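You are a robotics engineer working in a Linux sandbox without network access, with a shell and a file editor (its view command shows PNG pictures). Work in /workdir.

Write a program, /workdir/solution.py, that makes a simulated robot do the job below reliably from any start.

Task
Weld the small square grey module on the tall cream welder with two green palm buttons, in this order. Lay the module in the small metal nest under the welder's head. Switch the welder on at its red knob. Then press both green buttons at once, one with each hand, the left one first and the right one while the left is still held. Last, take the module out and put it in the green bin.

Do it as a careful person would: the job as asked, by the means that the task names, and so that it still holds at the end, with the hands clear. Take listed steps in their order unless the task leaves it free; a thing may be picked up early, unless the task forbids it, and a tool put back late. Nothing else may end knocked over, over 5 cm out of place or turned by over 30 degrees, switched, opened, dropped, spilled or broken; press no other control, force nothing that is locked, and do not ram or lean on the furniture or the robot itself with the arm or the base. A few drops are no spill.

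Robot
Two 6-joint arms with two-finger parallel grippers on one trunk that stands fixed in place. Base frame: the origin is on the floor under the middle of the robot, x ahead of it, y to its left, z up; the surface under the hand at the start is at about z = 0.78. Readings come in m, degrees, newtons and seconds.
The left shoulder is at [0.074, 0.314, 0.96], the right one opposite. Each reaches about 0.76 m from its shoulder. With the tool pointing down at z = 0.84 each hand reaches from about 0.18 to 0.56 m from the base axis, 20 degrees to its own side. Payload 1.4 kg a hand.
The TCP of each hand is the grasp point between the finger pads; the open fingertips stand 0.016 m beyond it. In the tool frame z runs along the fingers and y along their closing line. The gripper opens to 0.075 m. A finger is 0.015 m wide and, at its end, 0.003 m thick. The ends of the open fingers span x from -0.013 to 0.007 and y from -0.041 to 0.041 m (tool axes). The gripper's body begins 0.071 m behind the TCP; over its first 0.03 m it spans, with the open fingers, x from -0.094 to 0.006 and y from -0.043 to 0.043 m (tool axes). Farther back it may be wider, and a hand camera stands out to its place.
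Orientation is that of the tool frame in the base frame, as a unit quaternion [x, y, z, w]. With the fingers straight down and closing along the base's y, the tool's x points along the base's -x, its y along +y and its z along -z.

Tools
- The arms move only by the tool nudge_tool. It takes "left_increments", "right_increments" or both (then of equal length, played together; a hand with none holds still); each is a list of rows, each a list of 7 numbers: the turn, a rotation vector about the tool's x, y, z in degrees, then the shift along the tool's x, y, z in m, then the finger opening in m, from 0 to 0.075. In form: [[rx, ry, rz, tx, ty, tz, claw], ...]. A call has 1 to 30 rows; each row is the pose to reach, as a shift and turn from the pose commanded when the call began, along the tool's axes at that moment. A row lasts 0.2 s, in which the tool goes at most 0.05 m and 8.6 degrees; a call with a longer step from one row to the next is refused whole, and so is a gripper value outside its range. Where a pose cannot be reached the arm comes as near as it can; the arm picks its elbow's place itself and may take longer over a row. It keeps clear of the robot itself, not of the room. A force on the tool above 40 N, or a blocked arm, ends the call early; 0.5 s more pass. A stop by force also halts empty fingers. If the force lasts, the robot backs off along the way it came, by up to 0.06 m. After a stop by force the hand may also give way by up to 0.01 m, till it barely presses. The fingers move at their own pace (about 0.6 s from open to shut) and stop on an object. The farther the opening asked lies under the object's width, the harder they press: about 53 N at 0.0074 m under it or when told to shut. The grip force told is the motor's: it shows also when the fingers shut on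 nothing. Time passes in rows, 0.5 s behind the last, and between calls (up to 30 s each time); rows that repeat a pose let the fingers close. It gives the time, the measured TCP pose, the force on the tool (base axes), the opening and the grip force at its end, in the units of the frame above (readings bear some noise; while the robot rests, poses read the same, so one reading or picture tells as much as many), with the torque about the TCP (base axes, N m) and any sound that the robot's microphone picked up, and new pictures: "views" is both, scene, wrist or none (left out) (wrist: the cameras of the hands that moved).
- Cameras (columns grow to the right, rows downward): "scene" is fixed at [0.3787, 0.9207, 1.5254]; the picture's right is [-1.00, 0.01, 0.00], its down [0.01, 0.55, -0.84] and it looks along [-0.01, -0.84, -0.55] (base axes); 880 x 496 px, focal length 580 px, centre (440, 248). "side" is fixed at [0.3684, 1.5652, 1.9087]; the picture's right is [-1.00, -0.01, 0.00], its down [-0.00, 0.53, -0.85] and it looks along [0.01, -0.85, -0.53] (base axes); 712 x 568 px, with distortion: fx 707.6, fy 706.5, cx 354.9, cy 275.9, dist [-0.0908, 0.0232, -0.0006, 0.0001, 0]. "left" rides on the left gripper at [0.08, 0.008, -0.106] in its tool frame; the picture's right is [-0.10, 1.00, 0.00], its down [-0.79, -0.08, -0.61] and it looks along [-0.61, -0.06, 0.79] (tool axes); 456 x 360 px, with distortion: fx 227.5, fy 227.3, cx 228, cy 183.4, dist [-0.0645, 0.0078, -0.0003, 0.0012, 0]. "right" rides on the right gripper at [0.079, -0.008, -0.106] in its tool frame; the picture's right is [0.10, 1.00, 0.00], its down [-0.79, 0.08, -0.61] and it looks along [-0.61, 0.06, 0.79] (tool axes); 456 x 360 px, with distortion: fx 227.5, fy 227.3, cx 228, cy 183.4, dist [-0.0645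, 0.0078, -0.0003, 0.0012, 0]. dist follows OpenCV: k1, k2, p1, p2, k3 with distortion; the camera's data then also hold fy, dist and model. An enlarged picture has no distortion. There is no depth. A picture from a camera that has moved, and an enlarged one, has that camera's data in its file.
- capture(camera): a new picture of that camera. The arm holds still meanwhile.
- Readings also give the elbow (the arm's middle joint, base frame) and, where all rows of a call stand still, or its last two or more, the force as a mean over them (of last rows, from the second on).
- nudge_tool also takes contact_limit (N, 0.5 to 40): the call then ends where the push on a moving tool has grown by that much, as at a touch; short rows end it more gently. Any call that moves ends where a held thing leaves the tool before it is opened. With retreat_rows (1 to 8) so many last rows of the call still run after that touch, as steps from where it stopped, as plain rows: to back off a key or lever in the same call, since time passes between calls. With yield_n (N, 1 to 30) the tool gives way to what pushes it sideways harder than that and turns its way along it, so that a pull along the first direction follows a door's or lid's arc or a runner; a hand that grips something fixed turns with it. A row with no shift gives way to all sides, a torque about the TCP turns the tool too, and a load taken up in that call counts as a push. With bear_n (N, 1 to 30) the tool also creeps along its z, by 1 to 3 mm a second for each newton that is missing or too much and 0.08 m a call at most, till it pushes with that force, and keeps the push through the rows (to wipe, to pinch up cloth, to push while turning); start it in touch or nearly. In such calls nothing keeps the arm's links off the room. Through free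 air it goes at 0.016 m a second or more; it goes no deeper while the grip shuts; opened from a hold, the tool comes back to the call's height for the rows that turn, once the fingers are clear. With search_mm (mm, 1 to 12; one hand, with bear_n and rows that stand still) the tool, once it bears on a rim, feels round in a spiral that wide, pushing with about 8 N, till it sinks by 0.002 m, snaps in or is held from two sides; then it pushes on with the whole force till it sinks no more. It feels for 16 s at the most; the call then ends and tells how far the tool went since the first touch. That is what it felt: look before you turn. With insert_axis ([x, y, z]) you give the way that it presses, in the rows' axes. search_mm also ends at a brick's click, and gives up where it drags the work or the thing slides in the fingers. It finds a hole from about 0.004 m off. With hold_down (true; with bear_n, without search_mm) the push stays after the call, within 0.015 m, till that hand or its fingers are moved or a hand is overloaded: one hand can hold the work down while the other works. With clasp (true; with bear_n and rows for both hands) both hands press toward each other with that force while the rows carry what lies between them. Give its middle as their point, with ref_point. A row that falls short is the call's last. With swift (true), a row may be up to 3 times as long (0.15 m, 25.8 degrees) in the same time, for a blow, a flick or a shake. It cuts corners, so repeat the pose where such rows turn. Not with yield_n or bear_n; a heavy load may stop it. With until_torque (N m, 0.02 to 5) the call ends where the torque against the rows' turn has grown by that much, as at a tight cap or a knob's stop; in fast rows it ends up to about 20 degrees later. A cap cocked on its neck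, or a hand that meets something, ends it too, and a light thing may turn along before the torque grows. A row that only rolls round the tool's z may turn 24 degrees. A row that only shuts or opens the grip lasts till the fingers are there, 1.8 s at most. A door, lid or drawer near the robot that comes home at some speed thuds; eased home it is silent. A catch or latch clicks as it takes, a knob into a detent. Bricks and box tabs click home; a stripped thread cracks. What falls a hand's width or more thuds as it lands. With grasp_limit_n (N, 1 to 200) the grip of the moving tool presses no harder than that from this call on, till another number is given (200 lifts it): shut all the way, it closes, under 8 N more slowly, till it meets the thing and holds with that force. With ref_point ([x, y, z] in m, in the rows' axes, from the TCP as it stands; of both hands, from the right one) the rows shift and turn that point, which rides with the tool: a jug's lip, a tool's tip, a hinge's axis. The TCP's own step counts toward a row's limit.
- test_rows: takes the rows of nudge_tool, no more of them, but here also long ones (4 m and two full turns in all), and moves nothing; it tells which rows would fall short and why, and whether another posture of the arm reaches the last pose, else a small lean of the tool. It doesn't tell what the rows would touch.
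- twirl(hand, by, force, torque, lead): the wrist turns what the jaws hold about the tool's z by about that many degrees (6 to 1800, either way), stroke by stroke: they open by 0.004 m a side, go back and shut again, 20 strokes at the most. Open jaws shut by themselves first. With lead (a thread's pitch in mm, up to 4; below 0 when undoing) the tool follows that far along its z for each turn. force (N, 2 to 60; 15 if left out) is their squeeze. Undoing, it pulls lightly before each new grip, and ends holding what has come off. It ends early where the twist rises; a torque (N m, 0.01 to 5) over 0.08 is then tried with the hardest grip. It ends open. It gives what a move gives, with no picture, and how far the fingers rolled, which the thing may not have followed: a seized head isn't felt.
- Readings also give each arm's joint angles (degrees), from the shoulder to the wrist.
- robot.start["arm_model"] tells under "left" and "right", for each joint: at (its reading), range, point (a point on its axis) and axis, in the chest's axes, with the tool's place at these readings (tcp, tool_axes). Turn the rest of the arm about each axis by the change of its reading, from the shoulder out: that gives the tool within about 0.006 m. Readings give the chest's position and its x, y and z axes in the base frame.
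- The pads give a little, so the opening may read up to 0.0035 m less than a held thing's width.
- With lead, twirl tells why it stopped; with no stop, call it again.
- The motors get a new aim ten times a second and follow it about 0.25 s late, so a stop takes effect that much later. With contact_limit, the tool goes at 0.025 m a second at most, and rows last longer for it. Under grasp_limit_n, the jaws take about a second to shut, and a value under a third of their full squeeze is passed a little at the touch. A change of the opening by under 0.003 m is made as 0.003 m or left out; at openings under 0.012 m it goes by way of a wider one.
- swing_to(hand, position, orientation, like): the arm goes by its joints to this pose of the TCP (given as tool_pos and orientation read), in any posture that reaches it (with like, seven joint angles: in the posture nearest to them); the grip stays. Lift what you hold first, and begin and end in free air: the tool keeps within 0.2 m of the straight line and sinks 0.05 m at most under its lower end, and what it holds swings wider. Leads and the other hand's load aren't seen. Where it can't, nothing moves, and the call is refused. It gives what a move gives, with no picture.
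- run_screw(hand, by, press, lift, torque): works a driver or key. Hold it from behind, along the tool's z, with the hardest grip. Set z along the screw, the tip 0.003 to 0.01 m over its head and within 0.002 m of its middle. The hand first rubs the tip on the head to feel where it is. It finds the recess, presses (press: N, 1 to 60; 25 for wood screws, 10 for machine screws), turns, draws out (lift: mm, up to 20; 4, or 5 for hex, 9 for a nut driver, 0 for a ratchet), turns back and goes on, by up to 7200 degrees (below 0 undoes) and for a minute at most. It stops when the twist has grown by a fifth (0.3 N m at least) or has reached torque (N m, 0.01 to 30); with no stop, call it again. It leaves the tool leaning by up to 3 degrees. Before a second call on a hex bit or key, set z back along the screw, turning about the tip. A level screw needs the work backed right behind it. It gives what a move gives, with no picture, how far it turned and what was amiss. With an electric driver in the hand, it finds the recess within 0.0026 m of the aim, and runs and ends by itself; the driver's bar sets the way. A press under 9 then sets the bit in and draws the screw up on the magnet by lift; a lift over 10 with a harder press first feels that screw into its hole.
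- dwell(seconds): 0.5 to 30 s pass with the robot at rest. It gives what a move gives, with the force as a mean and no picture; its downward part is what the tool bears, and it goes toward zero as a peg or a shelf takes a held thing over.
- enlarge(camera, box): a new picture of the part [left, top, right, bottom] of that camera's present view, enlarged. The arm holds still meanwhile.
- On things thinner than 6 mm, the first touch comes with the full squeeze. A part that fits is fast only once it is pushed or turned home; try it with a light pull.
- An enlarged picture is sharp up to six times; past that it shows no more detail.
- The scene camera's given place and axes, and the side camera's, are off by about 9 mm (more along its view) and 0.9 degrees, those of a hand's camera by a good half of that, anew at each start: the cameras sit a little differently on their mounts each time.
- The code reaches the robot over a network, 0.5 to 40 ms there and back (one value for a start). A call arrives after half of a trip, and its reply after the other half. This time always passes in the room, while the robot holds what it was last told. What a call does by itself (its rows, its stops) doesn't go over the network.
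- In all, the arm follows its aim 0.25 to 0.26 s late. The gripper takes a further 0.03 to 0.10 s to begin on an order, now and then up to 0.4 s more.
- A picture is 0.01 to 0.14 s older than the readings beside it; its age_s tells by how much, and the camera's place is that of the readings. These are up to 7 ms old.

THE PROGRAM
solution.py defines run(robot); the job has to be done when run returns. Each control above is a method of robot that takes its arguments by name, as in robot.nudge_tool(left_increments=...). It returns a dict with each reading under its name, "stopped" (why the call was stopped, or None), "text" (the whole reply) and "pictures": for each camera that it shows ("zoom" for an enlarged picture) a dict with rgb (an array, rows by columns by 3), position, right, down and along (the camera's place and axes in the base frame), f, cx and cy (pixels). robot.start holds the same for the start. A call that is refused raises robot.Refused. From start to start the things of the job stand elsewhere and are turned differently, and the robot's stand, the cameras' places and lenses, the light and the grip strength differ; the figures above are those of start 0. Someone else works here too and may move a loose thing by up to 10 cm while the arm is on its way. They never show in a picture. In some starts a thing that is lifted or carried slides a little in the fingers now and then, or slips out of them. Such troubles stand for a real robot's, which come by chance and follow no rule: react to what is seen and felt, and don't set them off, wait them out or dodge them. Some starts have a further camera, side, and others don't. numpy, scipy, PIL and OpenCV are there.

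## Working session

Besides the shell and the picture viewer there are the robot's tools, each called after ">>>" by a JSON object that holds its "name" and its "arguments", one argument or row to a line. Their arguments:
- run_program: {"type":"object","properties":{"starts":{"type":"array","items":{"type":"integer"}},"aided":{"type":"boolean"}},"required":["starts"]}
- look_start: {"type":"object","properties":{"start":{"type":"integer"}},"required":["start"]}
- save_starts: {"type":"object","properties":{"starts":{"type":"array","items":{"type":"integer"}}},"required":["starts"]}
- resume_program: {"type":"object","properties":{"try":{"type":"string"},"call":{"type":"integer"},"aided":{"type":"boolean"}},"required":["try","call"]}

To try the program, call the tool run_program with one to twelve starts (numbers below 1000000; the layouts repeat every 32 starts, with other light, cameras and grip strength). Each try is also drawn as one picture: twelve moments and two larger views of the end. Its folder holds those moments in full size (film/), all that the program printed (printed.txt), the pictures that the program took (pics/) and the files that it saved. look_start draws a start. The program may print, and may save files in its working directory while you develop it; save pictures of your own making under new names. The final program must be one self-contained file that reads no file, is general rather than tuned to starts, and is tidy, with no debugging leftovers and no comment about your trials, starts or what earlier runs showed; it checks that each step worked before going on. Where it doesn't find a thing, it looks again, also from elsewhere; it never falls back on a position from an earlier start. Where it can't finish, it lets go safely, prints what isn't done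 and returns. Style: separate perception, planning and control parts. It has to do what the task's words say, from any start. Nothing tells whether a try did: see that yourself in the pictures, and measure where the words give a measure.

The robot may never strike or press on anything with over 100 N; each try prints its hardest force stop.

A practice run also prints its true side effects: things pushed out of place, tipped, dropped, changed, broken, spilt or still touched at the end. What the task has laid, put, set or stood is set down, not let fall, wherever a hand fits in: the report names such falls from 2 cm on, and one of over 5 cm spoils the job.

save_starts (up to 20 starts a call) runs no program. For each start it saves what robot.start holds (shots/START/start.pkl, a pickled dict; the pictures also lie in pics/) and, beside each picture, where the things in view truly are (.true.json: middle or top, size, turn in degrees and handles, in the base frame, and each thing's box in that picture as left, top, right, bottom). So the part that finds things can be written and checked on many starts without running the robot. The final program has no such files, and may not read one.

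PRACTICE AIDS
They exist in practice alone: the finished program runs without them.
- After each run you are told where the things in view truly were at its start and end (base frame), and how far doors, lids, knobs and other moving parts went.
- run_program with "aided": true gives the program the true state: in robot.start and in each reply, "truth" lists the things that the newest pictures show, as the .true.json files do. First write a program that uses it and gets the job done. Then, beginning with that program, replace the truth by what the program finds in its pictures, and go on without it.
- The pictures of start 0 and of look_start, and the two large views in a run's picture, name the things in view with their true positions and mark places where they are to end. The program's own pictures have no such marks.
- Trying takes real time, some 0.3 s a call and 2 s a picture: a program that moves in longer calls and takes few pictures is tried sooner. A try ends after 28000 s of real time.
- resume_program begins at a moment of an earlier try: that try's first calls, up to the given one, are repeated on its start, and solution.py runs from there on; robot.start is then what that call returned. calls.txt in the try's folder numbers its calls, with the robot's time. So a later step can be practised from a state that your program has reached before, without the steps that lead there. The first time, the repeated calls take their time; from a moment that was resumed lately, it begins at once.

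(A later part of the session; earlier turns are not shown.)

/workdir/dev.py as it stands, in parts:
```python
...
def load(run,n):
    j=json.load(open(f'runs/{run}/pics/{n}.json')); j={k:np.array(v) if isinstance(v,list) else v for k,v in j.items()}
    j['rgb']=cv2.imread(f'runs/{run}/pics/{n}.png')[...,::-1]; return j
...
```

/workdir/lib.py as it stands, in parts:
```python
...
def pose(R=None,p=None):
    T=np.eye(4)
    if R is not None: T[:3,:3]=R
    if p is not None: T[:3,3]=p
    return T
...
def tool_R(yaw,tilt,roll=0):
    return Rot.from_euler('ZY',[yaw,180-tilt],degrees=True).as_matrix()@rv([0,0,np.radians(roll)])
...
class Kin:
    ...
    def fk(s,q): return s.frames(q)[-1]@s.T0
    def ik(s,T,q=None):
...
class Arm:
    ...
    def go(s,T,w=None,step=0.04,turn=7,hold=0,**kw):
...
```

View /workdir/tmp/c.png

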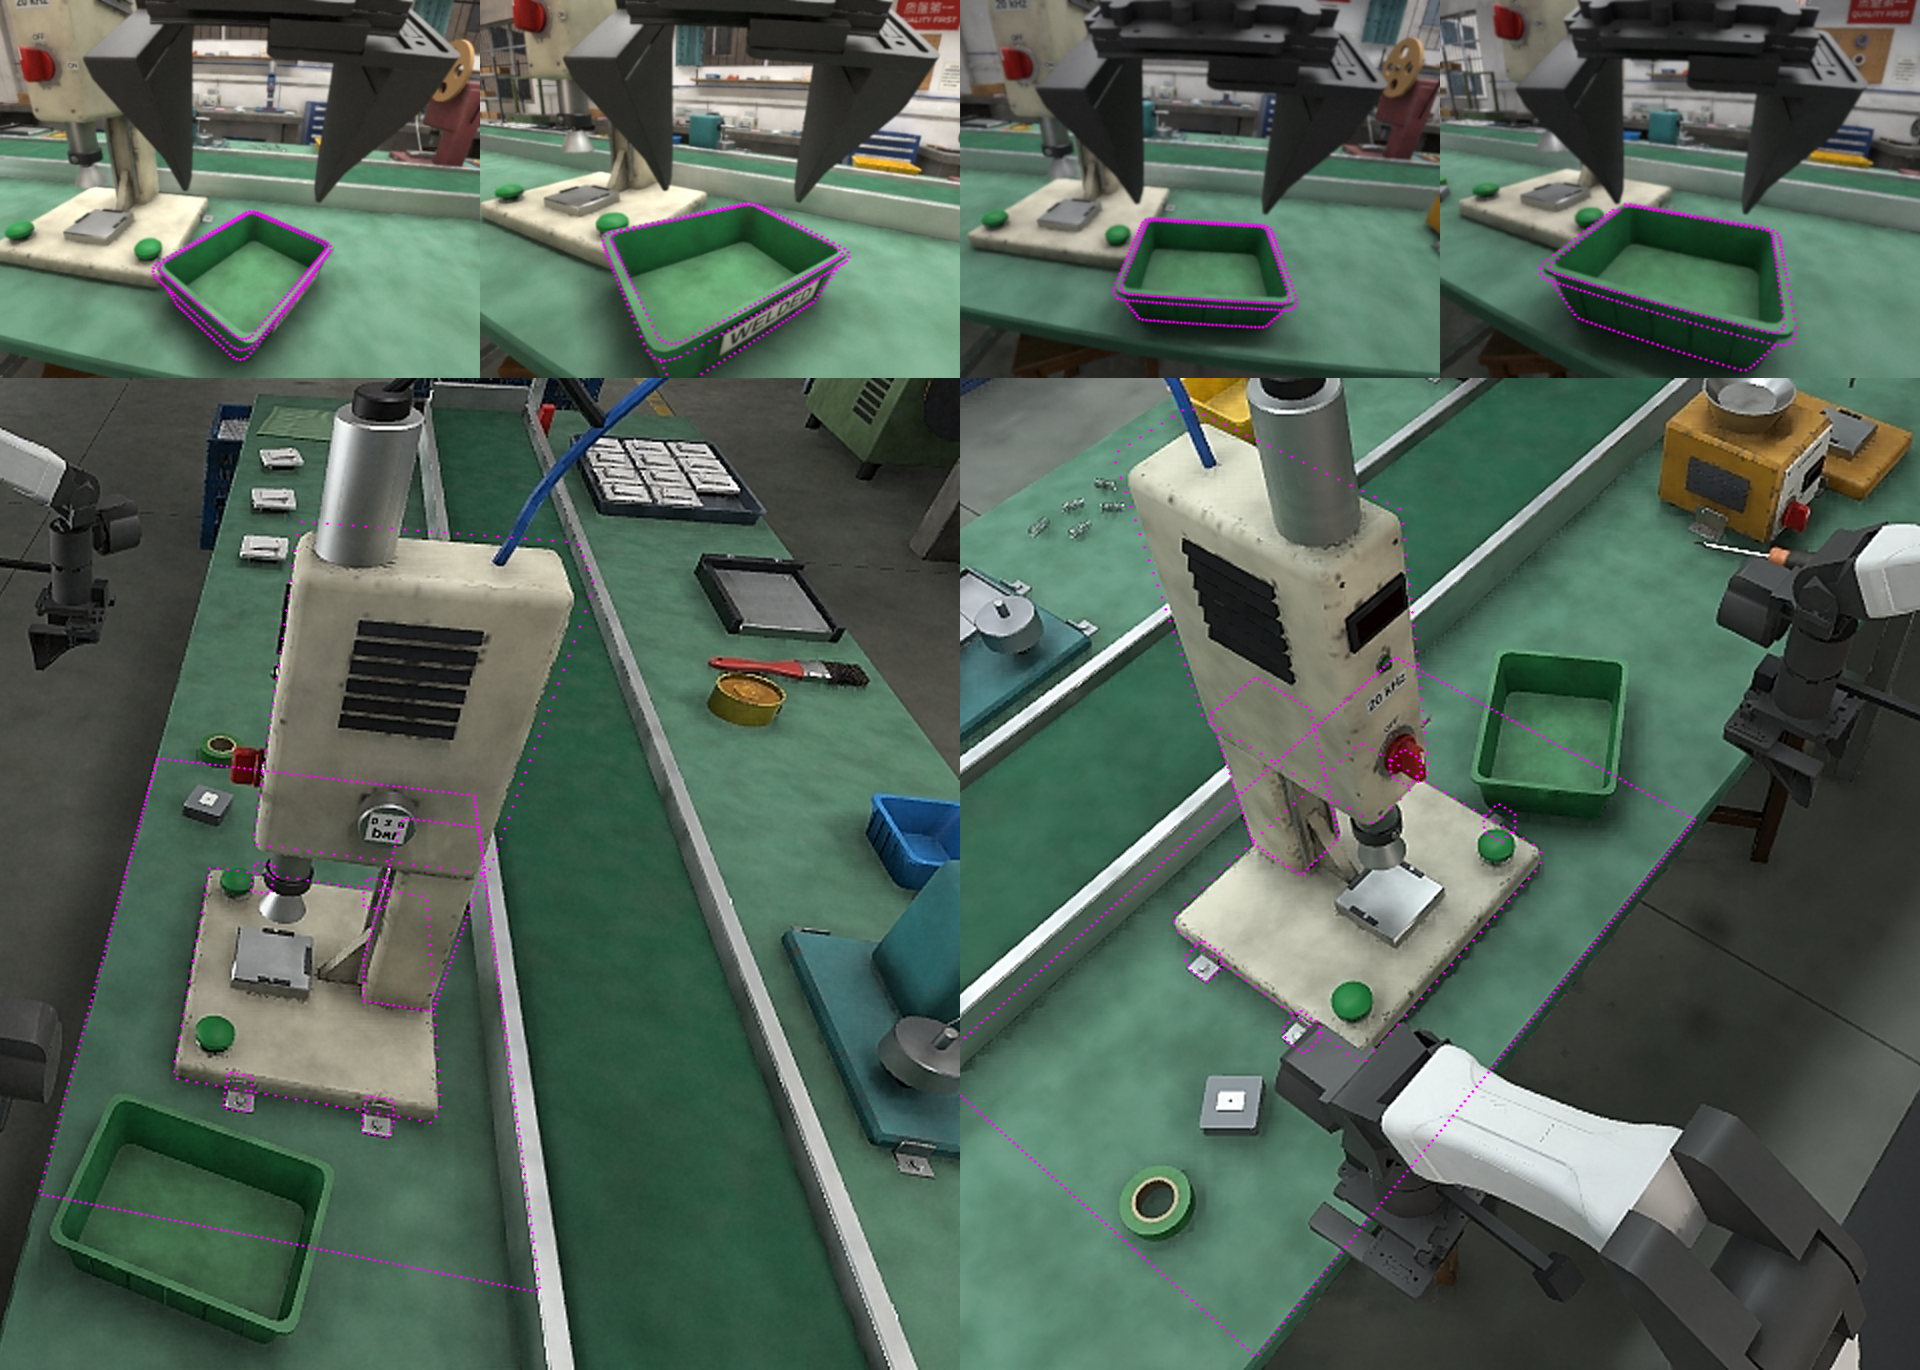

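```bash
cd /workdir; cat > exp.py <<'E'
def run(robot):
    log=[]
    import builtins; pr=builtins.print; builtins.print=lambda *a,**k: pr(*a,**k) if a[0]=='STOP' else None
    A=Arm(robot,'left'); K=Kin(robot.start['arm_model']['left'],np.array(robot.start['chest position']))
    A.go(pose(A.cmd[:3,:3],A.cmd[:3,3]+[0,0,0.06]))
    T0=pose(tool_R(0,60),[0.55,0.3,0.95]); A.go(T0); q0,_=K.ik(T0); rng=np.random.default_rng(0)
    d=np.zeros(6); seq=[]
    for k in range(36):
        s=(0.3,1.0,4.0)[k//4%3]
        d=0.7*d*(s>2)+d*(s<2)+rng.normal(size=6)*np.radians(s)
        A.go(K.fk(q0+d),hold=(0,0,2)[k//12]); q,_=K.ik(A.T,q0); log.append((d.copy(),q-q0,A.o['left_wrist_force']))
    for k in range(3):
        A.o=robot.dwell(seconds=1); q,_=K.ik(A.T,q0); log.append((d.copy(),q-q0,A.o['left_wrist_force']))
    pickle.dump(log,open('log.pkl','wb'))
E
cat lib.py exp.py > solution.py
```

```text
(no output)
```

>>> {"name": "run_program", "arguments": {
  "starts": [2,10],
  "aided": true
}}

```text
start 2: the program ran to its end; ended at 41 s after 41 calls; force stops 0; side effects: none; picture: runs/008_start2/film.png
truly, at the start (base frame, m): switch module middle [0.586, 0.26, 0.79], turned -144.0 degrees; ultrasonic welder nest top [0.69, 0.0, 0.825], turned -90.0 degrees; ultrasonic welder power switch middle [0.639, 0.0, 1.07], turned to -0.0 degrees (shut 0.0, open 90.0); ultrasonic welder left palm button middle [0.64, 0.115, 0.822], slid to -0.0 (shut 0.0, open 0.004); ultrasonic welder right palm button middle [0.64, -0.115, 0.822], slid to -0.0 (shut 0.0, open 0.004); parts bin middle [0.636, -0.27, 0.81], turned -33.0 degrees; insulating tape middle [0.653, 0.36, 0.789], turned 0.0 degrees; ultrasonic welder tool middle [0.69, 0.0, 0.91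], slid to -0.0 (shut 0.0, open 0.012); ultrasonic welder ram middle [0.69, 0.0, 1.008], slid to -0.0 (shut 0.0, open 0.06)
truly, at the end (base frame, m): switch module middle [0.569, 0.34, 0.79], turned -139.0 degrees; ultrasonic welder nest top [0.69, 0.0, 0.825], turned -90.0 degrees; ultrasonic welder power switch middle [0.639, 0.0, 1.07], turned to -0.0 degrees (shut 0.0, open 90.0); ultrasonic welder left palm button middle [0.64, 0.115, 0.822], slid to -0.0 (shut 0.0, open 0.004); ultrasonic welder right palm button middle [0.64, -0.115, 0.822], slid to -0.0 (shut 0.0, open 0.004); parts bin middle [0.636, -0.27, 0.81], turned -33.0 degrees; insulating tape middle [0.653, 0.36, 0.789], turned 0.0 degrees; ultrasonic welder tool middle [0.69, 0.0, 0.91], slid to -0.0 (shut 0.0, open 0.012); ultrasonic welder ram middle [0.69, 0.0, 1.008], slid to -0.0 (shut 0.0, open 0.06)
truly, parts that move: ultrasonic welder power switch turns from 0 (shut) to 90 (open) degrees: -0 at the start, -0 to -0 on the way, -0 at the end; ultrasonic welder left palm button slides from 0 (shut) to 4 (open) mm: -0 at the start, -0 to -0 on the way, -0 at the end; ultrasonic welder right palm button slides from 0 (shut) to 4 (open) mm: -0 at the start, -0 to -0 on the way, -0 at the end; ultrasonic welder tool slides from 0 (shut) to 12 (open) mm: -0 at the start, -0 to -0 on the way, -0 at the end; ultrasonic welder ram slides from 0 (shut) to 60 (open) mm: -0 at the start, -0 to -0 on the way, -0 at the end

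start 10: the program ran to its end; ended at 41 s after 41 calls; force stops 0; side effects: none; picture: runs/008_start10/film.png
truly, at the start (base frame, m): switch module middle [0.693, 0.307, 0.79], turned -179.0 degrees; ultrasonic welder nest top [0.69, 0.0, 0.825], turned -90.0 degrees; ultrasonic welder power switch middle [0.639, 0.0, 1.07], turned to -0.0 degrees (shut 0.0, open 90.0); ultrasonic welder left palm button middle [0.64, 0.115, 0.822], slid to -0.0 (shut 0.0, open 0.004); ultrasonic welder right palm button middle [0.64, -0.115, 0.822], slid to -0.0 (shut 0.0, open 0.004); parts bin middle [0.606, -0.244, 0.81], turned -37.0 degrees; insulating tape middle [0.59, 0.431, 0.789], turned 0.0 degrees; ultrasonic welder tool middle [0.69, 0.0, 0.91], slid to -0.0 (shut 0.0, open 0.012); ultrasonic welder ram middle [0.69, 0.0, 1.008], slid to -0.0 (shut 0.0, open 0.06)
truly, at the end (base frame, m): switch module middle [0.693, 0.307, 0.79], turned -179.0 degrees; ultrasonic welder nest top [0.69, 0.0, 0.825], turned -90.0 degrees; ultrasonic welder power switch middle [0.639, 0.0, 1.07], turned to -0.0 degrees (shut 0.0, open 90.0); ultrasonic welder left palm button middle [0.64, 0.115, 0.822], slid to -0.0 (shut 0.0, open 0.004); ultrasonic welder right palm button middle [0.64, -0.115, 0.822], slid to -0.0 (shut 0.0, open 0.004); parts bin middle [0.606, -0.244, 0.81], turned -37.0 degrees; insulating tape middle [0.59, 0.431, 0.789], turned 0.0 degrees; ultrasonic welder tool middle [0.69, 0.0, 0.91], slid to -0.0 (shut 0.0, open 0.012); ultrasonic welder ram middle [0.69, 0.0, 1.008], slid to -0.0 (shut 0.0, open 0.06)
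truly, parts that move: ultrasonic welder power switch turns from 0 (shut) to 90 (open) degrees: -0 at the start, -0 to -0 on the way, -0 at the end; ultrasonic welder left palm button slides from 0 (shut) to 4 (open) mm: -0 at the start, -0 to -0 on the way, -0 at the end; ultrasonic welder right palm button slides from 0 (shut) to 4 (open) mm: -0 at the start, -0 to -0 on the way, -0 at the end; ultrasonic welder tool slides from 0 (shut) to 12 (open) mm: -0 at the start, -0 to -0 on the way, -0 at the end; ultrasonic welder ram slides from 0 (shut) to 60 (open) mm: -0 at the start, -0 to -0 on the way, -0 at the end
```

```bash
cd /workdir; cat > s6.py <<'E'
import pickle,numpy as np
np.set_printoptions(precision=2,suppress=True,linewidth=200,floatmode='fixed')
for r in (2,10):
    log=pickle.load(open(f'runs/008_start{r}/log.pkl','rb'))
    pc=pq=np.zeros(6)
    for k,(c,q,F) in enumerate(log):
        c,q=np.degrees(c),np.degrees(q)
        if r==2 and (k<20 or k>31) or r==10 and 7<k<14: print('dc',c-pc,'dq',q-pq,'lag',c-q,F)
        pc,pq=c,q
    print()
E
python3 s6.py
```

```text
dc [ 0.04 -0.04  0.19  0.03 -0.16  0.11] dq [ 0.15 -0.59  0.02  0.06  0.06 -0.28] lag [-0.11  0.56  0.17 -0.03 -0.22  0.39] [0.9, -0.3, 2.2]
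dc [ 0.39  0.28 -0.21 -0.38 -0.19  0.01] dq [ 0.16  0.19  0.01 -0.10 -0.38  0.11] lag [ 0.12  0.65 -0.05 -0.31 -0.03  0.29] [-1.4, 0.9, -1.0]
dc [-0.70 -0.07 -0.37 -0.22 -0.16 -0.09] dq [-0.39  0.04 -0.10  0.06 -0.17  0.10] lag [-0.18  0.54 -0.32 -0.59 -0.02  0.10] [-2.8, -0.8, -1.2]
dc [ 0.12  0.31 -0.04  0.41 -0.20  0.11] dq [ 0.05  0.29 -0.09  0.06  0.04  0.02] lag [-0.10  0.57 -0.27 -0.23 -0.26  0.18] [-4.4, 0.3, 0.3]
dc [ 0.90  0.09 -0.74 -0.92 -0.46  0.22] dq [ 0.51  0.16 -0.55 -0.39 -0.48  0.26] lag [ 0.29  0.50 -0.47 -0.77 -0.24  0.14] [-3.6, 1.2, -1.0]
dc [-1.01 -0.21 -0.16  0.54  0.21  0.36] dq [-0.37  0.02  0.02 -0.03  0.01  0.15] lag [-0.35  0.28 -0.65 -0.20 -0.04  0.34] [-2.7, 0.1, -0.7]
dc [-0.65 -0.13  0.78  1.49 -1.26  1.51] dq [-0.88  0.01 -0.04  1.19 -1.17  1.38] lag [-0.12  0.13  0.18  0.10 -0.12  0.48] [2.6, -0.6, 0.9]
dc [ 1.35  0.78  0.26 -0.31  1.46  1.96] dq [ 0.80  0.43 -0.05  0.11  0.86  1.88] lag [ 0.42  0.48  0.49 -0.32  0.47  0.56] [-0.7, 0.6, 2.2]
dc [ 7.07  4.95  1.52 -5.03  0.21  1.37] dq [ 7.35  4.81  1.71 -4.83  0.50  1.53] lag [ 0.15  0.62  0.30 -0.51  0.18  0.41] [-3.5, 1.3, 1.3]
dc [-7.41 -0.21  1.35  4.10 -4.57 -4.31] dq [-7.10 -0.01  1.24  3.41 -4.13 -3.86] lag [-0.16  0.41  0.40  0.19 -0.26 -0.04] [2.4, -1.2, 1.5]
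dc [-1.78 -6.41  6.18 -1.90  2.85 -1.41] dq [-1.85 -5.17  6.22 -1.32  2.16 -1.00] lag [-0.09 -0.82  0.37 -0.39  0.43 -0.45] [6.3, -0.7, -1.0]
dc [ 6.84  5.47 -0.10 -8.16  0.89  2.78] dq [ 6.72  4.14  0.31 -7.46  1.06  2.22] lag [ 0.02  0.52 -0.04 -1.09  0.26  0.11] [-3.9, 0.7, 0.8]
dc [ 0.30 -0.19  0.55 -0.40 -0.20  0.28] dq [ 0.25 -0.00 -0.04 -0.84  0.05  0.22] lag [ 0.07  0.33  0.55 -0.65  0.01  0.16] [2.0, 0.6, 2.0]
dc [ 0.01  0.60  0.06 -0.19 -0.11 -0.33] dq [ 0.02  0.17  0.53 -0.70  0.02  0.01] lag [ 0.07  0.77  0.08 -0.14 -0.12 -0.17] [0.2, 0.9, 3.5]
dc [-0.38  0.19  0.17  0.39 -0.23  0.51] dq [-0.32  0.36  0.15  0.09 -0.40 -0.11] lag [0.01 0.59 0.10 0.16 0.06 0.44] [-1.7, -0.3, 0.3]
dc [-0.09  0.47 -0.13 -0.22  0.07  0.31] dq [ 0.04  0.31  0.06 -0.07  0.14  0.23] lag [-0.12  0.76 -0.09  0.00 -0.00  0.52] [-0.2, 0.6, 1.0]
dc [ 0.16 -0.59 -1.34 -1.40  0.50  0.99] dq [ 0.11  0.14 -1.04 -0.59  0.26  1.15] lag [-0.07  0.04 -0.40 -0.81  0.24  0.36] [-2.5, 0.1, -0.9]
dc [-0.16 -1.07  0.87 -1.28 -0.71  0.62] dq [-0.10 -0.16  0.10 -1.73 -0.25  0.59] lag [-0.14 -0.88  0.38 -0.36 -0.22  0.39] [2.2, -0.6, -1.2]
dc [-2.25  0.39 -0.58  0.11 -0.08  0.20] dq [-2.43 -0.01  0.01 -0.20 -0.50  0.37] lag [ 0.04 -0.48 -0.21 -0.06  0.21  0.22] [1.8, -0.1, -0.5]
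dc [ 0.69 -0.76  1.42  0.73  0.84  1.16] dq [ 0.35 -0.42  1.05  0.37  0.44  1.00] lag [ 0.38 -0.82  0.16  0.30  0.61  0.39] [5.1, 0.5, -1.7]
dc [ 6.69 -3.84 -1.90  7.45 -4.95 -3.67] dq [ 6.59 -2.67 -0.95  7.37 -4.67 -3.48] lag [ 0.13 -0.44 -0.64  0.02 -0.15 -0.37] [1.3, 1.3, -1.6]
dc [-1.55 -0.14 -2.85 -3.81 -4.76  2.69] dq [-1.27 -0.08 -3.07 -2.99 -4.34  2.08] lag [-0.15 -0.51 -0.43 -0.81 -0.57  0.24] [-0.5, -0.5, -1.6]
dc [ 4.03 -4.35  1.31 -5.39  1.20  4.48] dq [ 3.64 -4.17  0.57 -6.06  0.22  4.21] lag [ 0.24 -0.69  0.31 -0.14  0.42  0.51] [3.8, 0.3, -0.4]
dc [ 0.14  8.10 -2.88  3.72  1.95 -0.12] dq [ 0.13  6.82 -1.91  3.23  2.03  0.27] lag [ 0.24  0.58 -0.66  0.36  0.33  0.13] [-3.7, 1.3, 1.3]
dc [0.00 0.00 0.00 0.00 0.00 0.00] dq [ 0.01  0.00 -0.00 -0.00  0.01  0.01] lag [ 0.22  0.58 -0.66  0.36  0.32  0.12] [-3.0, 0.2, 0.0]
dc [0.00 0.00 0.00 0.00 0.00 0.00] dq [-0.01 -0.01  0.07 -0.15 -0.05 -0.10] lag [ 0.23  0.60 -0.73  0.51  0.37  0.22] [-3.4, 0.7, 0.7]
dc [0.00 0.00 0.00 0.00 0.00 0.00] dq [ 0.01  0.00 -0.00 -0.00  0.01  0.01] lag [ 0.22  0.60 -0.73  0.51  0.35  0.21] [-3.7, 0.8, 1.0]

dc [ 7.07  4.95  1.52 -5.03  0.21  1.37] dq [ 7.14  5.05  1.71 -4.30  0.39  1.65] lag [ 0.16  0.69  0.08 -0.87  0.18  0.29] [-4.3, 1.1, 1.7]
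dc [-7.41 -0.21  1.35  4.10 -4.57 -4.31] dq [-6.80  0.07  1.09  2.80 -3.70 -3.65] lag [-0.45  0.40  0.35  0.42 -0.70 -0.38] [-0.2, -1.0, 0.7]
dc [-1.78 -6.41  6.18 -1.90  2.85 -1.41] dq [-2.12 -5.24  6.08 -0.68  1.85 -1.63] lag [-0.11 -0.77  0.46 -0.79  0.31 -0.15] [5.2, -1.3, -1.5]
dc [ 6.84  5.47 -0.10 -8.16  0.89  2.78] dq [ 6.46  4.20  0.23 -8.20  0.91  2.17] lag [ 0.26  0.50  0.13 -0.75  0.29  0.46] [-2.1, 1.4, 0.9]
dc [ 0.30 -0.19  0.55 -0.40 -0.20  0.28] dq [ 0.31  0.05  0.49 -1.09 -0.06  0.48] lag [ 0.25  0.27  0.18 -0.06  0.16  0.27] [-2.7, -0.2, 1.6]
dc [ 0.01  0.60  0.06 -0.19 -0.11 -0.33] dq [ 0.08  0.34  0.05 -0.14  0.00 -0.05] lag [ 0.19  0.52  0.19 -0.11  0.04 -0.01] [-5.3, 2.3, 1.4]
```

```bash
cd /workdir && ls && cat src/a_geom.py src/b_model0.py src/c_fit.py
```

```text
ba.py
dev.py
dump.py
exp.py
geo.py
geo2.py
geo3.py
geo4.py
geo5.py
k1.py
lib.py
mont.py
pics
runs
s1.py
s2.py
s3.py
s4.py
s5.py
s6.py
shots
solution.py
src
start0
tmp
import itertools
from dataclasses import dataclass

import cv2
import numpy as np
from scipy.ndimage import map_coordinates
from scipy.spatial import ConvexHull
from scipy.spatial.transform import Rotation


# ---------------------------------------------------------------- geometry

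def rot(vector):
    """Rotation matrix of a rotation vector in radians."""
    return cv2.Rodrigues(np.asarray(vector, float))[0]


def rotvec(matrix):
    return Rotation.from_matrix(matrix).as_rotvec()


def frame(position=(0, 0, 0), rotation=np.eye(3)):
    pose = np.eye(4)
    pose[:3, :3], pose[:3, 3] = rotation, position
    return pose


def upright(position, yaw):
    """A frame with z up, turned by yaw degrees."""
    return frame(position, rot([0, 0, np.radians(yaw)]))


def tool_frame(position, yaw, tilt, roll=0.0):
    """A tool pose whose fingers lean by tilt degrees from straight down towards the heading yaw."""
    return frame(position, Rotation.from_euler("ZYZ", [yaw, 180 - tilt, roll], degrees=True).as_matrix())


def twist(six):
    """The pose made of a shift and a rotation vector."""
    return frame(six[:3], rot(six[3:]))


def untwist(pose):
    return np.r_[pose[:3, 3], rotvec(pose[:3, :3])]


def inverse(pose):
    return frame(-pose[:3, :3].T @ pose[:3, 3], pose[:3, :3].T)


def apply(pose, points):
    return np.asarray(points) @ pose[:3, :3].T + pose[:3, 3]


def shifted(pose, shift):
    return frame(pose[:3, 3] + shift, pose[:3, :3])


def yaw_of(pose):
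    return np.degrees(np.arctan2(pose[1, 0], pose[0, 0]))


def wrap(angle, period=360.0):
    return (angle + period / 2) % period - period / 2


def box(xs, ys, zs):
    return np.array(list(itertools.product(xs, ys, zs)), float)


def lathe(centre, profile, axis=2, sides=24):
    """Corners of a solid of revolution; profile lists (radius, height along the axis)."""
    angle = np.arange(sides) * 2 * np.pi / sides
    rings = [np.c_[r * np.cos(angle), r * np.sin(angle), np.full(sides, h)] for r, h in profile]
    return np.roll(np.vstack(rings), axis - 2, axis=1) + centre


def slab(half_x, half_y, radius, zs):
    """Corners of a box with rounded upright edges."""
    angle = np.radians([0, 30, 60, 90])
    arc = np.c_[half_x - radius + radius * np.cos(angle), half_y - radius + radius * np.sin(angle)]
    return np.array([[sx * x, sy * y, z] for sx in (1, -1) for sy in (1, -1) for x, y in arc for z in zs])

FAINT_EDGE, CLEAR_EDGE, EDGE_NOISE = 0.02, 0.12, 2.0
GREEN = (-0.5, 1.0, -0.5)
RED = (1.0, -0.6, -0.4)
DARK = (-0.3, -0.4, -0.3)
BRIGHT = (0.3, 0.4, 0.3)
GREY = (0.8, -1.0, 0.2)


class Part:
    """A convex piece of a thing, and how its edge shows: the colour mix that is higher inside it."""

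    def __init__(self, corners, colour=None, signed=True, only=None, most=90):
        self.corners, self.colour, self.signed, self.only, self.most = corners, colour, signed, only, most
        solid = np.linalg.matrix_rank(corners - corners[0], tol=1e-6) == 3
        self.planes = np.unique(ConvexHull(corners).equations.round(9), axis=0) if solid else None


# ---------------------------------------------------------------- perception: outlines in pictures

class View:
    """One picture and the model of its camera."""

    def __init__(self, picture):
        self.rgb = np.asarray(picture["rgb"])
        self.size = np.array(self.rgb.shape[1::-1])
        axes = np.array([picture["right"], picture["down"], picture["along"]], float).T
        self.pose = frame(picture["position"], Rotation.from_matrix(axes).as_matrix())
        self.focal = np.array([picture["f"], picture.get("fy", picture["f"])], float)
        self.centre = np.array([picture["cx"], picture["cy"]], float) - 0.5
        self.dist = np.array(picture.get("dist", [0.0] * 5), float)
        self._maps = {}

    def project(self, points):
        """Pixels of points in the camera's frame; points far outside the view land outside the picture."""
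        depth = np.maximum(points[..., 2], 1e-3)
        x, y = points[..., 0] / depth, points[..., 1] / depth
        k1, k2, p1, p2, k3 = self.dist
        r2 = np.minimum(x * x + y * y, 3.0)
        gain = 1 + r2 * (k1 + r2 * (k2 + r2 * k3))
        xc, yc = np.clip(x, -2, 2), np.clip(y, -2, 2)
        u = x * gain + 2 * p1 * xc * yc + p2 * (r2 + 2 * xc * xc)
        v = y * gain + p1 * (r2 + 2 * yc * yc) + 2 * p2 * xc * yc
        return np.stack([u, v], -1) * self.focal + self.centre

    def holds(self, pixels, margin=1.0):
        return np.all((pixels >= margin) & (pixels <= self.size - 1 - margin), axis=-1)

    def channel(self, weights, blur):
        """A weighted sum of the log colours, whose steps depend on neither brightness nor colour cast."""
        key = (weights, blur)
        if key not in self._maps:
            smooth = cv2.GaussianBlur(self.rgb.astype(np.float32), (0, 0), blur)
            self._maps[key] = np.log(smooth + 14.0) @ np.float32(weights)
        return self._maps[key]

    def sample(self, weights, blur, pixels):
        return map_coordinates(self.channel(weights, blur), [pixels[..., 1], pixels[..., 0]], order=1, mode="nearest")


@dataclass
class Outline:
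    """Points on a model's visible contours, with what to expect there in one view."""
    view: View
    points: np.ndarray
    normals: np.ndarray
    parts: list
    owner: np.ndarray

    def profiles(self, pixels, offsets, blur):
        """How strongly the picture steps, the way each part's edge should, along each normal."""
        along = pixels[:, None] + offsets[None, :, None] * self.normals[:, None]
        half = 0.7 * blur * self.normals[:, None]
        steps = np.zeros(along.shape[:2])
        for index, part in enumerate(self.parts):
            rows = self.owner == index
            if rows.any():
                inner = self.view.sample(part.colour, blur, (along - half)[rows])
                step = inner - self.view.sample(part.colour, blur, (along + half)[rows])
                steps[rows] = step if part.signed else np.abs(step)
        return steps


def hidden_by(eye, points, solids):
    """Which points cannot be seen from eye; each solid is given by the planes that bound it."""
    rays = points - eye
    hidden = np.zeros(len(points), bool)
    end = 1 - 0.0015 / np.linalg.norm(rays, axis=1)
    for planes in solids:
        slope, gap = rays @ planes[:, :3].T, -(planes[:, :3] @ eye + planes[:, 3])
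        cut = gap / np.where(np.abs(slope) < 1e-12, 1e-12, slope)
        enter = np.where(slope < 0, cut, 0).max(axis=1)
        hidden |= enter < np.minimum(np.where(slope >= 0, cut, np.inf).min(axis=1), end)
    return hidden


def outline_of(parts, view, pose, blockers=(), spacing=3.0):
    """The contours of parts at pose (model to camera). blockers are solids in the camera's frame."""
    eye = inverse(pose)[:3, 3]
    points, normals, owner = [np.zeros((0, 3))], [np.zeros((0, 2))], [np.zeros(0, int)]
    for index, part in enumerate(parts):
        corners = apply(pose, part.corners)
        if part.colour is None or corners[:, 2].min() < 0.01:
            continue
        ring = ConvexHull(corners[:, :2] / corners[:, 2:], qhull_options="QJ").vertices
        ring = np.r_[ring, ring[0]]
        length = np.r_[0, np.cumsum(np.linalg.norm(np.diff(view.project(corners[ring]), axis=0), axis=1))]
        count = int(np.clip(length[-1] / spacing, 8, part.most))
        marks = np.interp((np.arange(count) + 0.5) * length[-1] / count, length, np.arange(len(ring)))
        edge = np.minimum(marks.astype(int), len(ring) - 2)
        start, way = part.corners[ring[edge]], np.diff(part.corners[ring], axis=0)[edge]
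        spots = start + (marks - edge)[:, None] * way
        pixels = view.project(apply(pose, spots))
        tangent = view.project(apply(pose, spots + 0.01 * way)) - pixels
        tangent /= np.linalg.norm(tangent, axis=1, keepdims=True) + 1e-12
        others = [other.planes for other in parts if other is not part and other.planes is not None]
        keep = view.holds(pixels) & ~hidden_by(eye, spots, others)
        keep &= ~hidden_by(np.zeros(3), apply(pose, spots), blockers)
        if part.only is not None:
            keep &= part.only(spots)
        points.append(spots[keep])
        normals.append((tangent[:, ::-1] * [1, -1])[keep])
        owner.append(np.full(keep.sum(), index))
    return Outline(view, np.vstack(points), np.vstack(normals), parts, np.concatenate(owner))


def nearest_edges(outline, pose, reach, blur):
    """For each outline point the pixel of the best edge within reach, and a weight from 0 to 1."""
    pixels = outline.view.project(apply(pose, outline.points))
    pitch = max(0.25, reach / 12)
    offsets = np.arange(-reach, reach + pitch / 2, pitch)
    steps = outline.profiles(pixels, offsets, blur)
    peak = np.zeros_like(steps)
    peak[:, 1:-1] = steps[:, 1:-1] * ((steps[:, 1:-1] >= steps[:, :-2]) & (steps[:, 1:-1] >= steps[:, 2:]))
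    best = np.clip(np.argmax(peak * np.exp(-0.7 * (offsets / reach) ** 2), axis=1), 1, len(offsets) - 2)
    rows = np.arange(len(best))
    before, here, after = (steps[rows, best + k] for k in (-1, 0, 1))
    fine = np.clip(0.5 * (before - after) / np.minimum(before - 2 * here + after, -1e-9), -0.5, 0.5)
    weight = np.clip((peak[rows, best] - FAINT_EDGE) / (CLEAR_EDGE - FAINT_EDGE), 0, 1)
    return pixels + (offsets[best] + fine * pitch)[:, None] * outline.normals, weight


def slide_onto(parts, view, pose, blockers, angle):
    """Turn the camera by up to angle degrees, roll it and change its distance till the outline matches best."""
    outline = outline_of(parts, view, pose, blockers, spacing=5.0)
    if len(outline.points) < 10:
        return pose
    seen = apply(pose, outline.points)
    middle = seen.mean(axis=0)
    ahead = middle / np.linalg.norm(middle)
    across = np.cross([0, 1, 0], ahead)
    across /= np.linalg.norm(across)
    blur = float(np.round(max(1.5, view.focal[0] * np.radians(angle) / 20), 1))
    pitch = blur / view.focal[0]
    grid = np.arange(-np.radians(angle), np.radians(angle) + pitch / 2, pitch)
    turns = np.array([a * across + b * np.cross(ahead, across) for a in grid for b in grid])
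    matrices = Rotation.from_rotvec(turns).as_matrix()
    prior = 1 - 0.15 * np.sum(turns ** 2, axis=1) / np.radians(angle) ** 2
    slopes = {}
    for part in parts:
        if part.colour is not None and part.colour not in slopes:
            slopes[part.colour] = np.stack(np.gradient(view.channel(part.colour, blur))[::-1], -1) * -1.4 * blur
    best = (-np.inf, pose)
    for scale, roll in itertools.product((1.0, 0.93, 1.07), (0.0, -angle / 2.5, angle / 2.5)):
        change = frame((scale - 1) * middle, rot(ahead * np.radians(roll)))
        pixels = np.rint(view.project(apply(change, seen) @ matrices.transpose(0, 2, 1))).astype(int)
        inside = view.holds(pixels)
        pixels[~inside] = 0
        score = np.zeros(len(turns))
        for index, part in enumerate(parts):
            rows = outline.owner == index
            if rows.any():
                step = np.sum(slopes[part.colour][pixels[:, rows, 1], pixels[:, rows, 0]] * outline.normals[rows], -1)
                step = np.clip(step, -0.05, 0.25) if part.signed else 0.5 * np.minimum(np.abs(step), 0.25)
                score += np.sum(step * inside[:, rows], axis=1)
        winner = np.argmax(score * prior)
        if (score * prior)[winner] > best[0]:
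            best = ((score * prior)[winner], frame(rotation=matrices[winner]) @ change @ pose)
    return best[1]


@dataclass
class Fit:
    pose: np.ndarray
    support: float
    count: int


def fit_outline(parts, views, pose, prior, blockers=(), reaches=(6, 4, 2.5, 1.5, 1.5)):
    """Move pose (model to camera) till the outline lies on the edges in views, all taken from one place.

    prior(pose) gives the deviations from what is known beforehand, in standard deviations.
    reaches are the search distances of the rounds, in quarters of a degree.
    """
    support, count = 0.0, 0
    for reach in reaches:
        matches = []
        for view in views:
            outline = outline_of(parts, view, pose, blockers)
            span = max(1.5, reach * view.focal[0] * np.radians(0.25))
            blur = 0.8 if span < 3 else 1.2 if span < 10 else 2.0
            matches.append((outline, *nearest_edges(outline, pose, span, blur), span))
        weight = np.concatenate([match[2] for match in matches])
        spans = np.concatenate([np.full(len(match[2]), match[3]) for match in matches])
        if weight.sum() < 8:
            return Fit(pose, 0.0, 0)

        def misses(trial):
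            gaps = [np.sum((outline.view.project(apply(trial, outline.points)) - edges) * outline.normals, axis=1)
                    for outline, edges, _, _ in matches]
            return np.r_[np.concatenate(gaps) / EDGE_NOISE, prior(trial)]

        for _ in range(4):
            miss = misses(pose)
            slope = np.array([misses(pose @ twist(1e-5 * unit)) - miss for unit in np.eye(6)]).T / 1e-5
            gaps = miss[:len(weight)] * EDGE_NOISE
            trust = np.r_[weight / (1 + (3 * gaps / spans) ** 2), np.ones(len(miss) - len(weight))]
            pose = pose @ twist(-np.linalg.solve(slope.T @ (slope * trust[:, None]), slope.T @ (trust * miss)))
        count = len(weight)
        support = np.mean((weight > 0.15) & (np.abs(gaps) < np.maximum(0.9, 0.4 * spans)))
    return Fit(pose, float(support), count)
```

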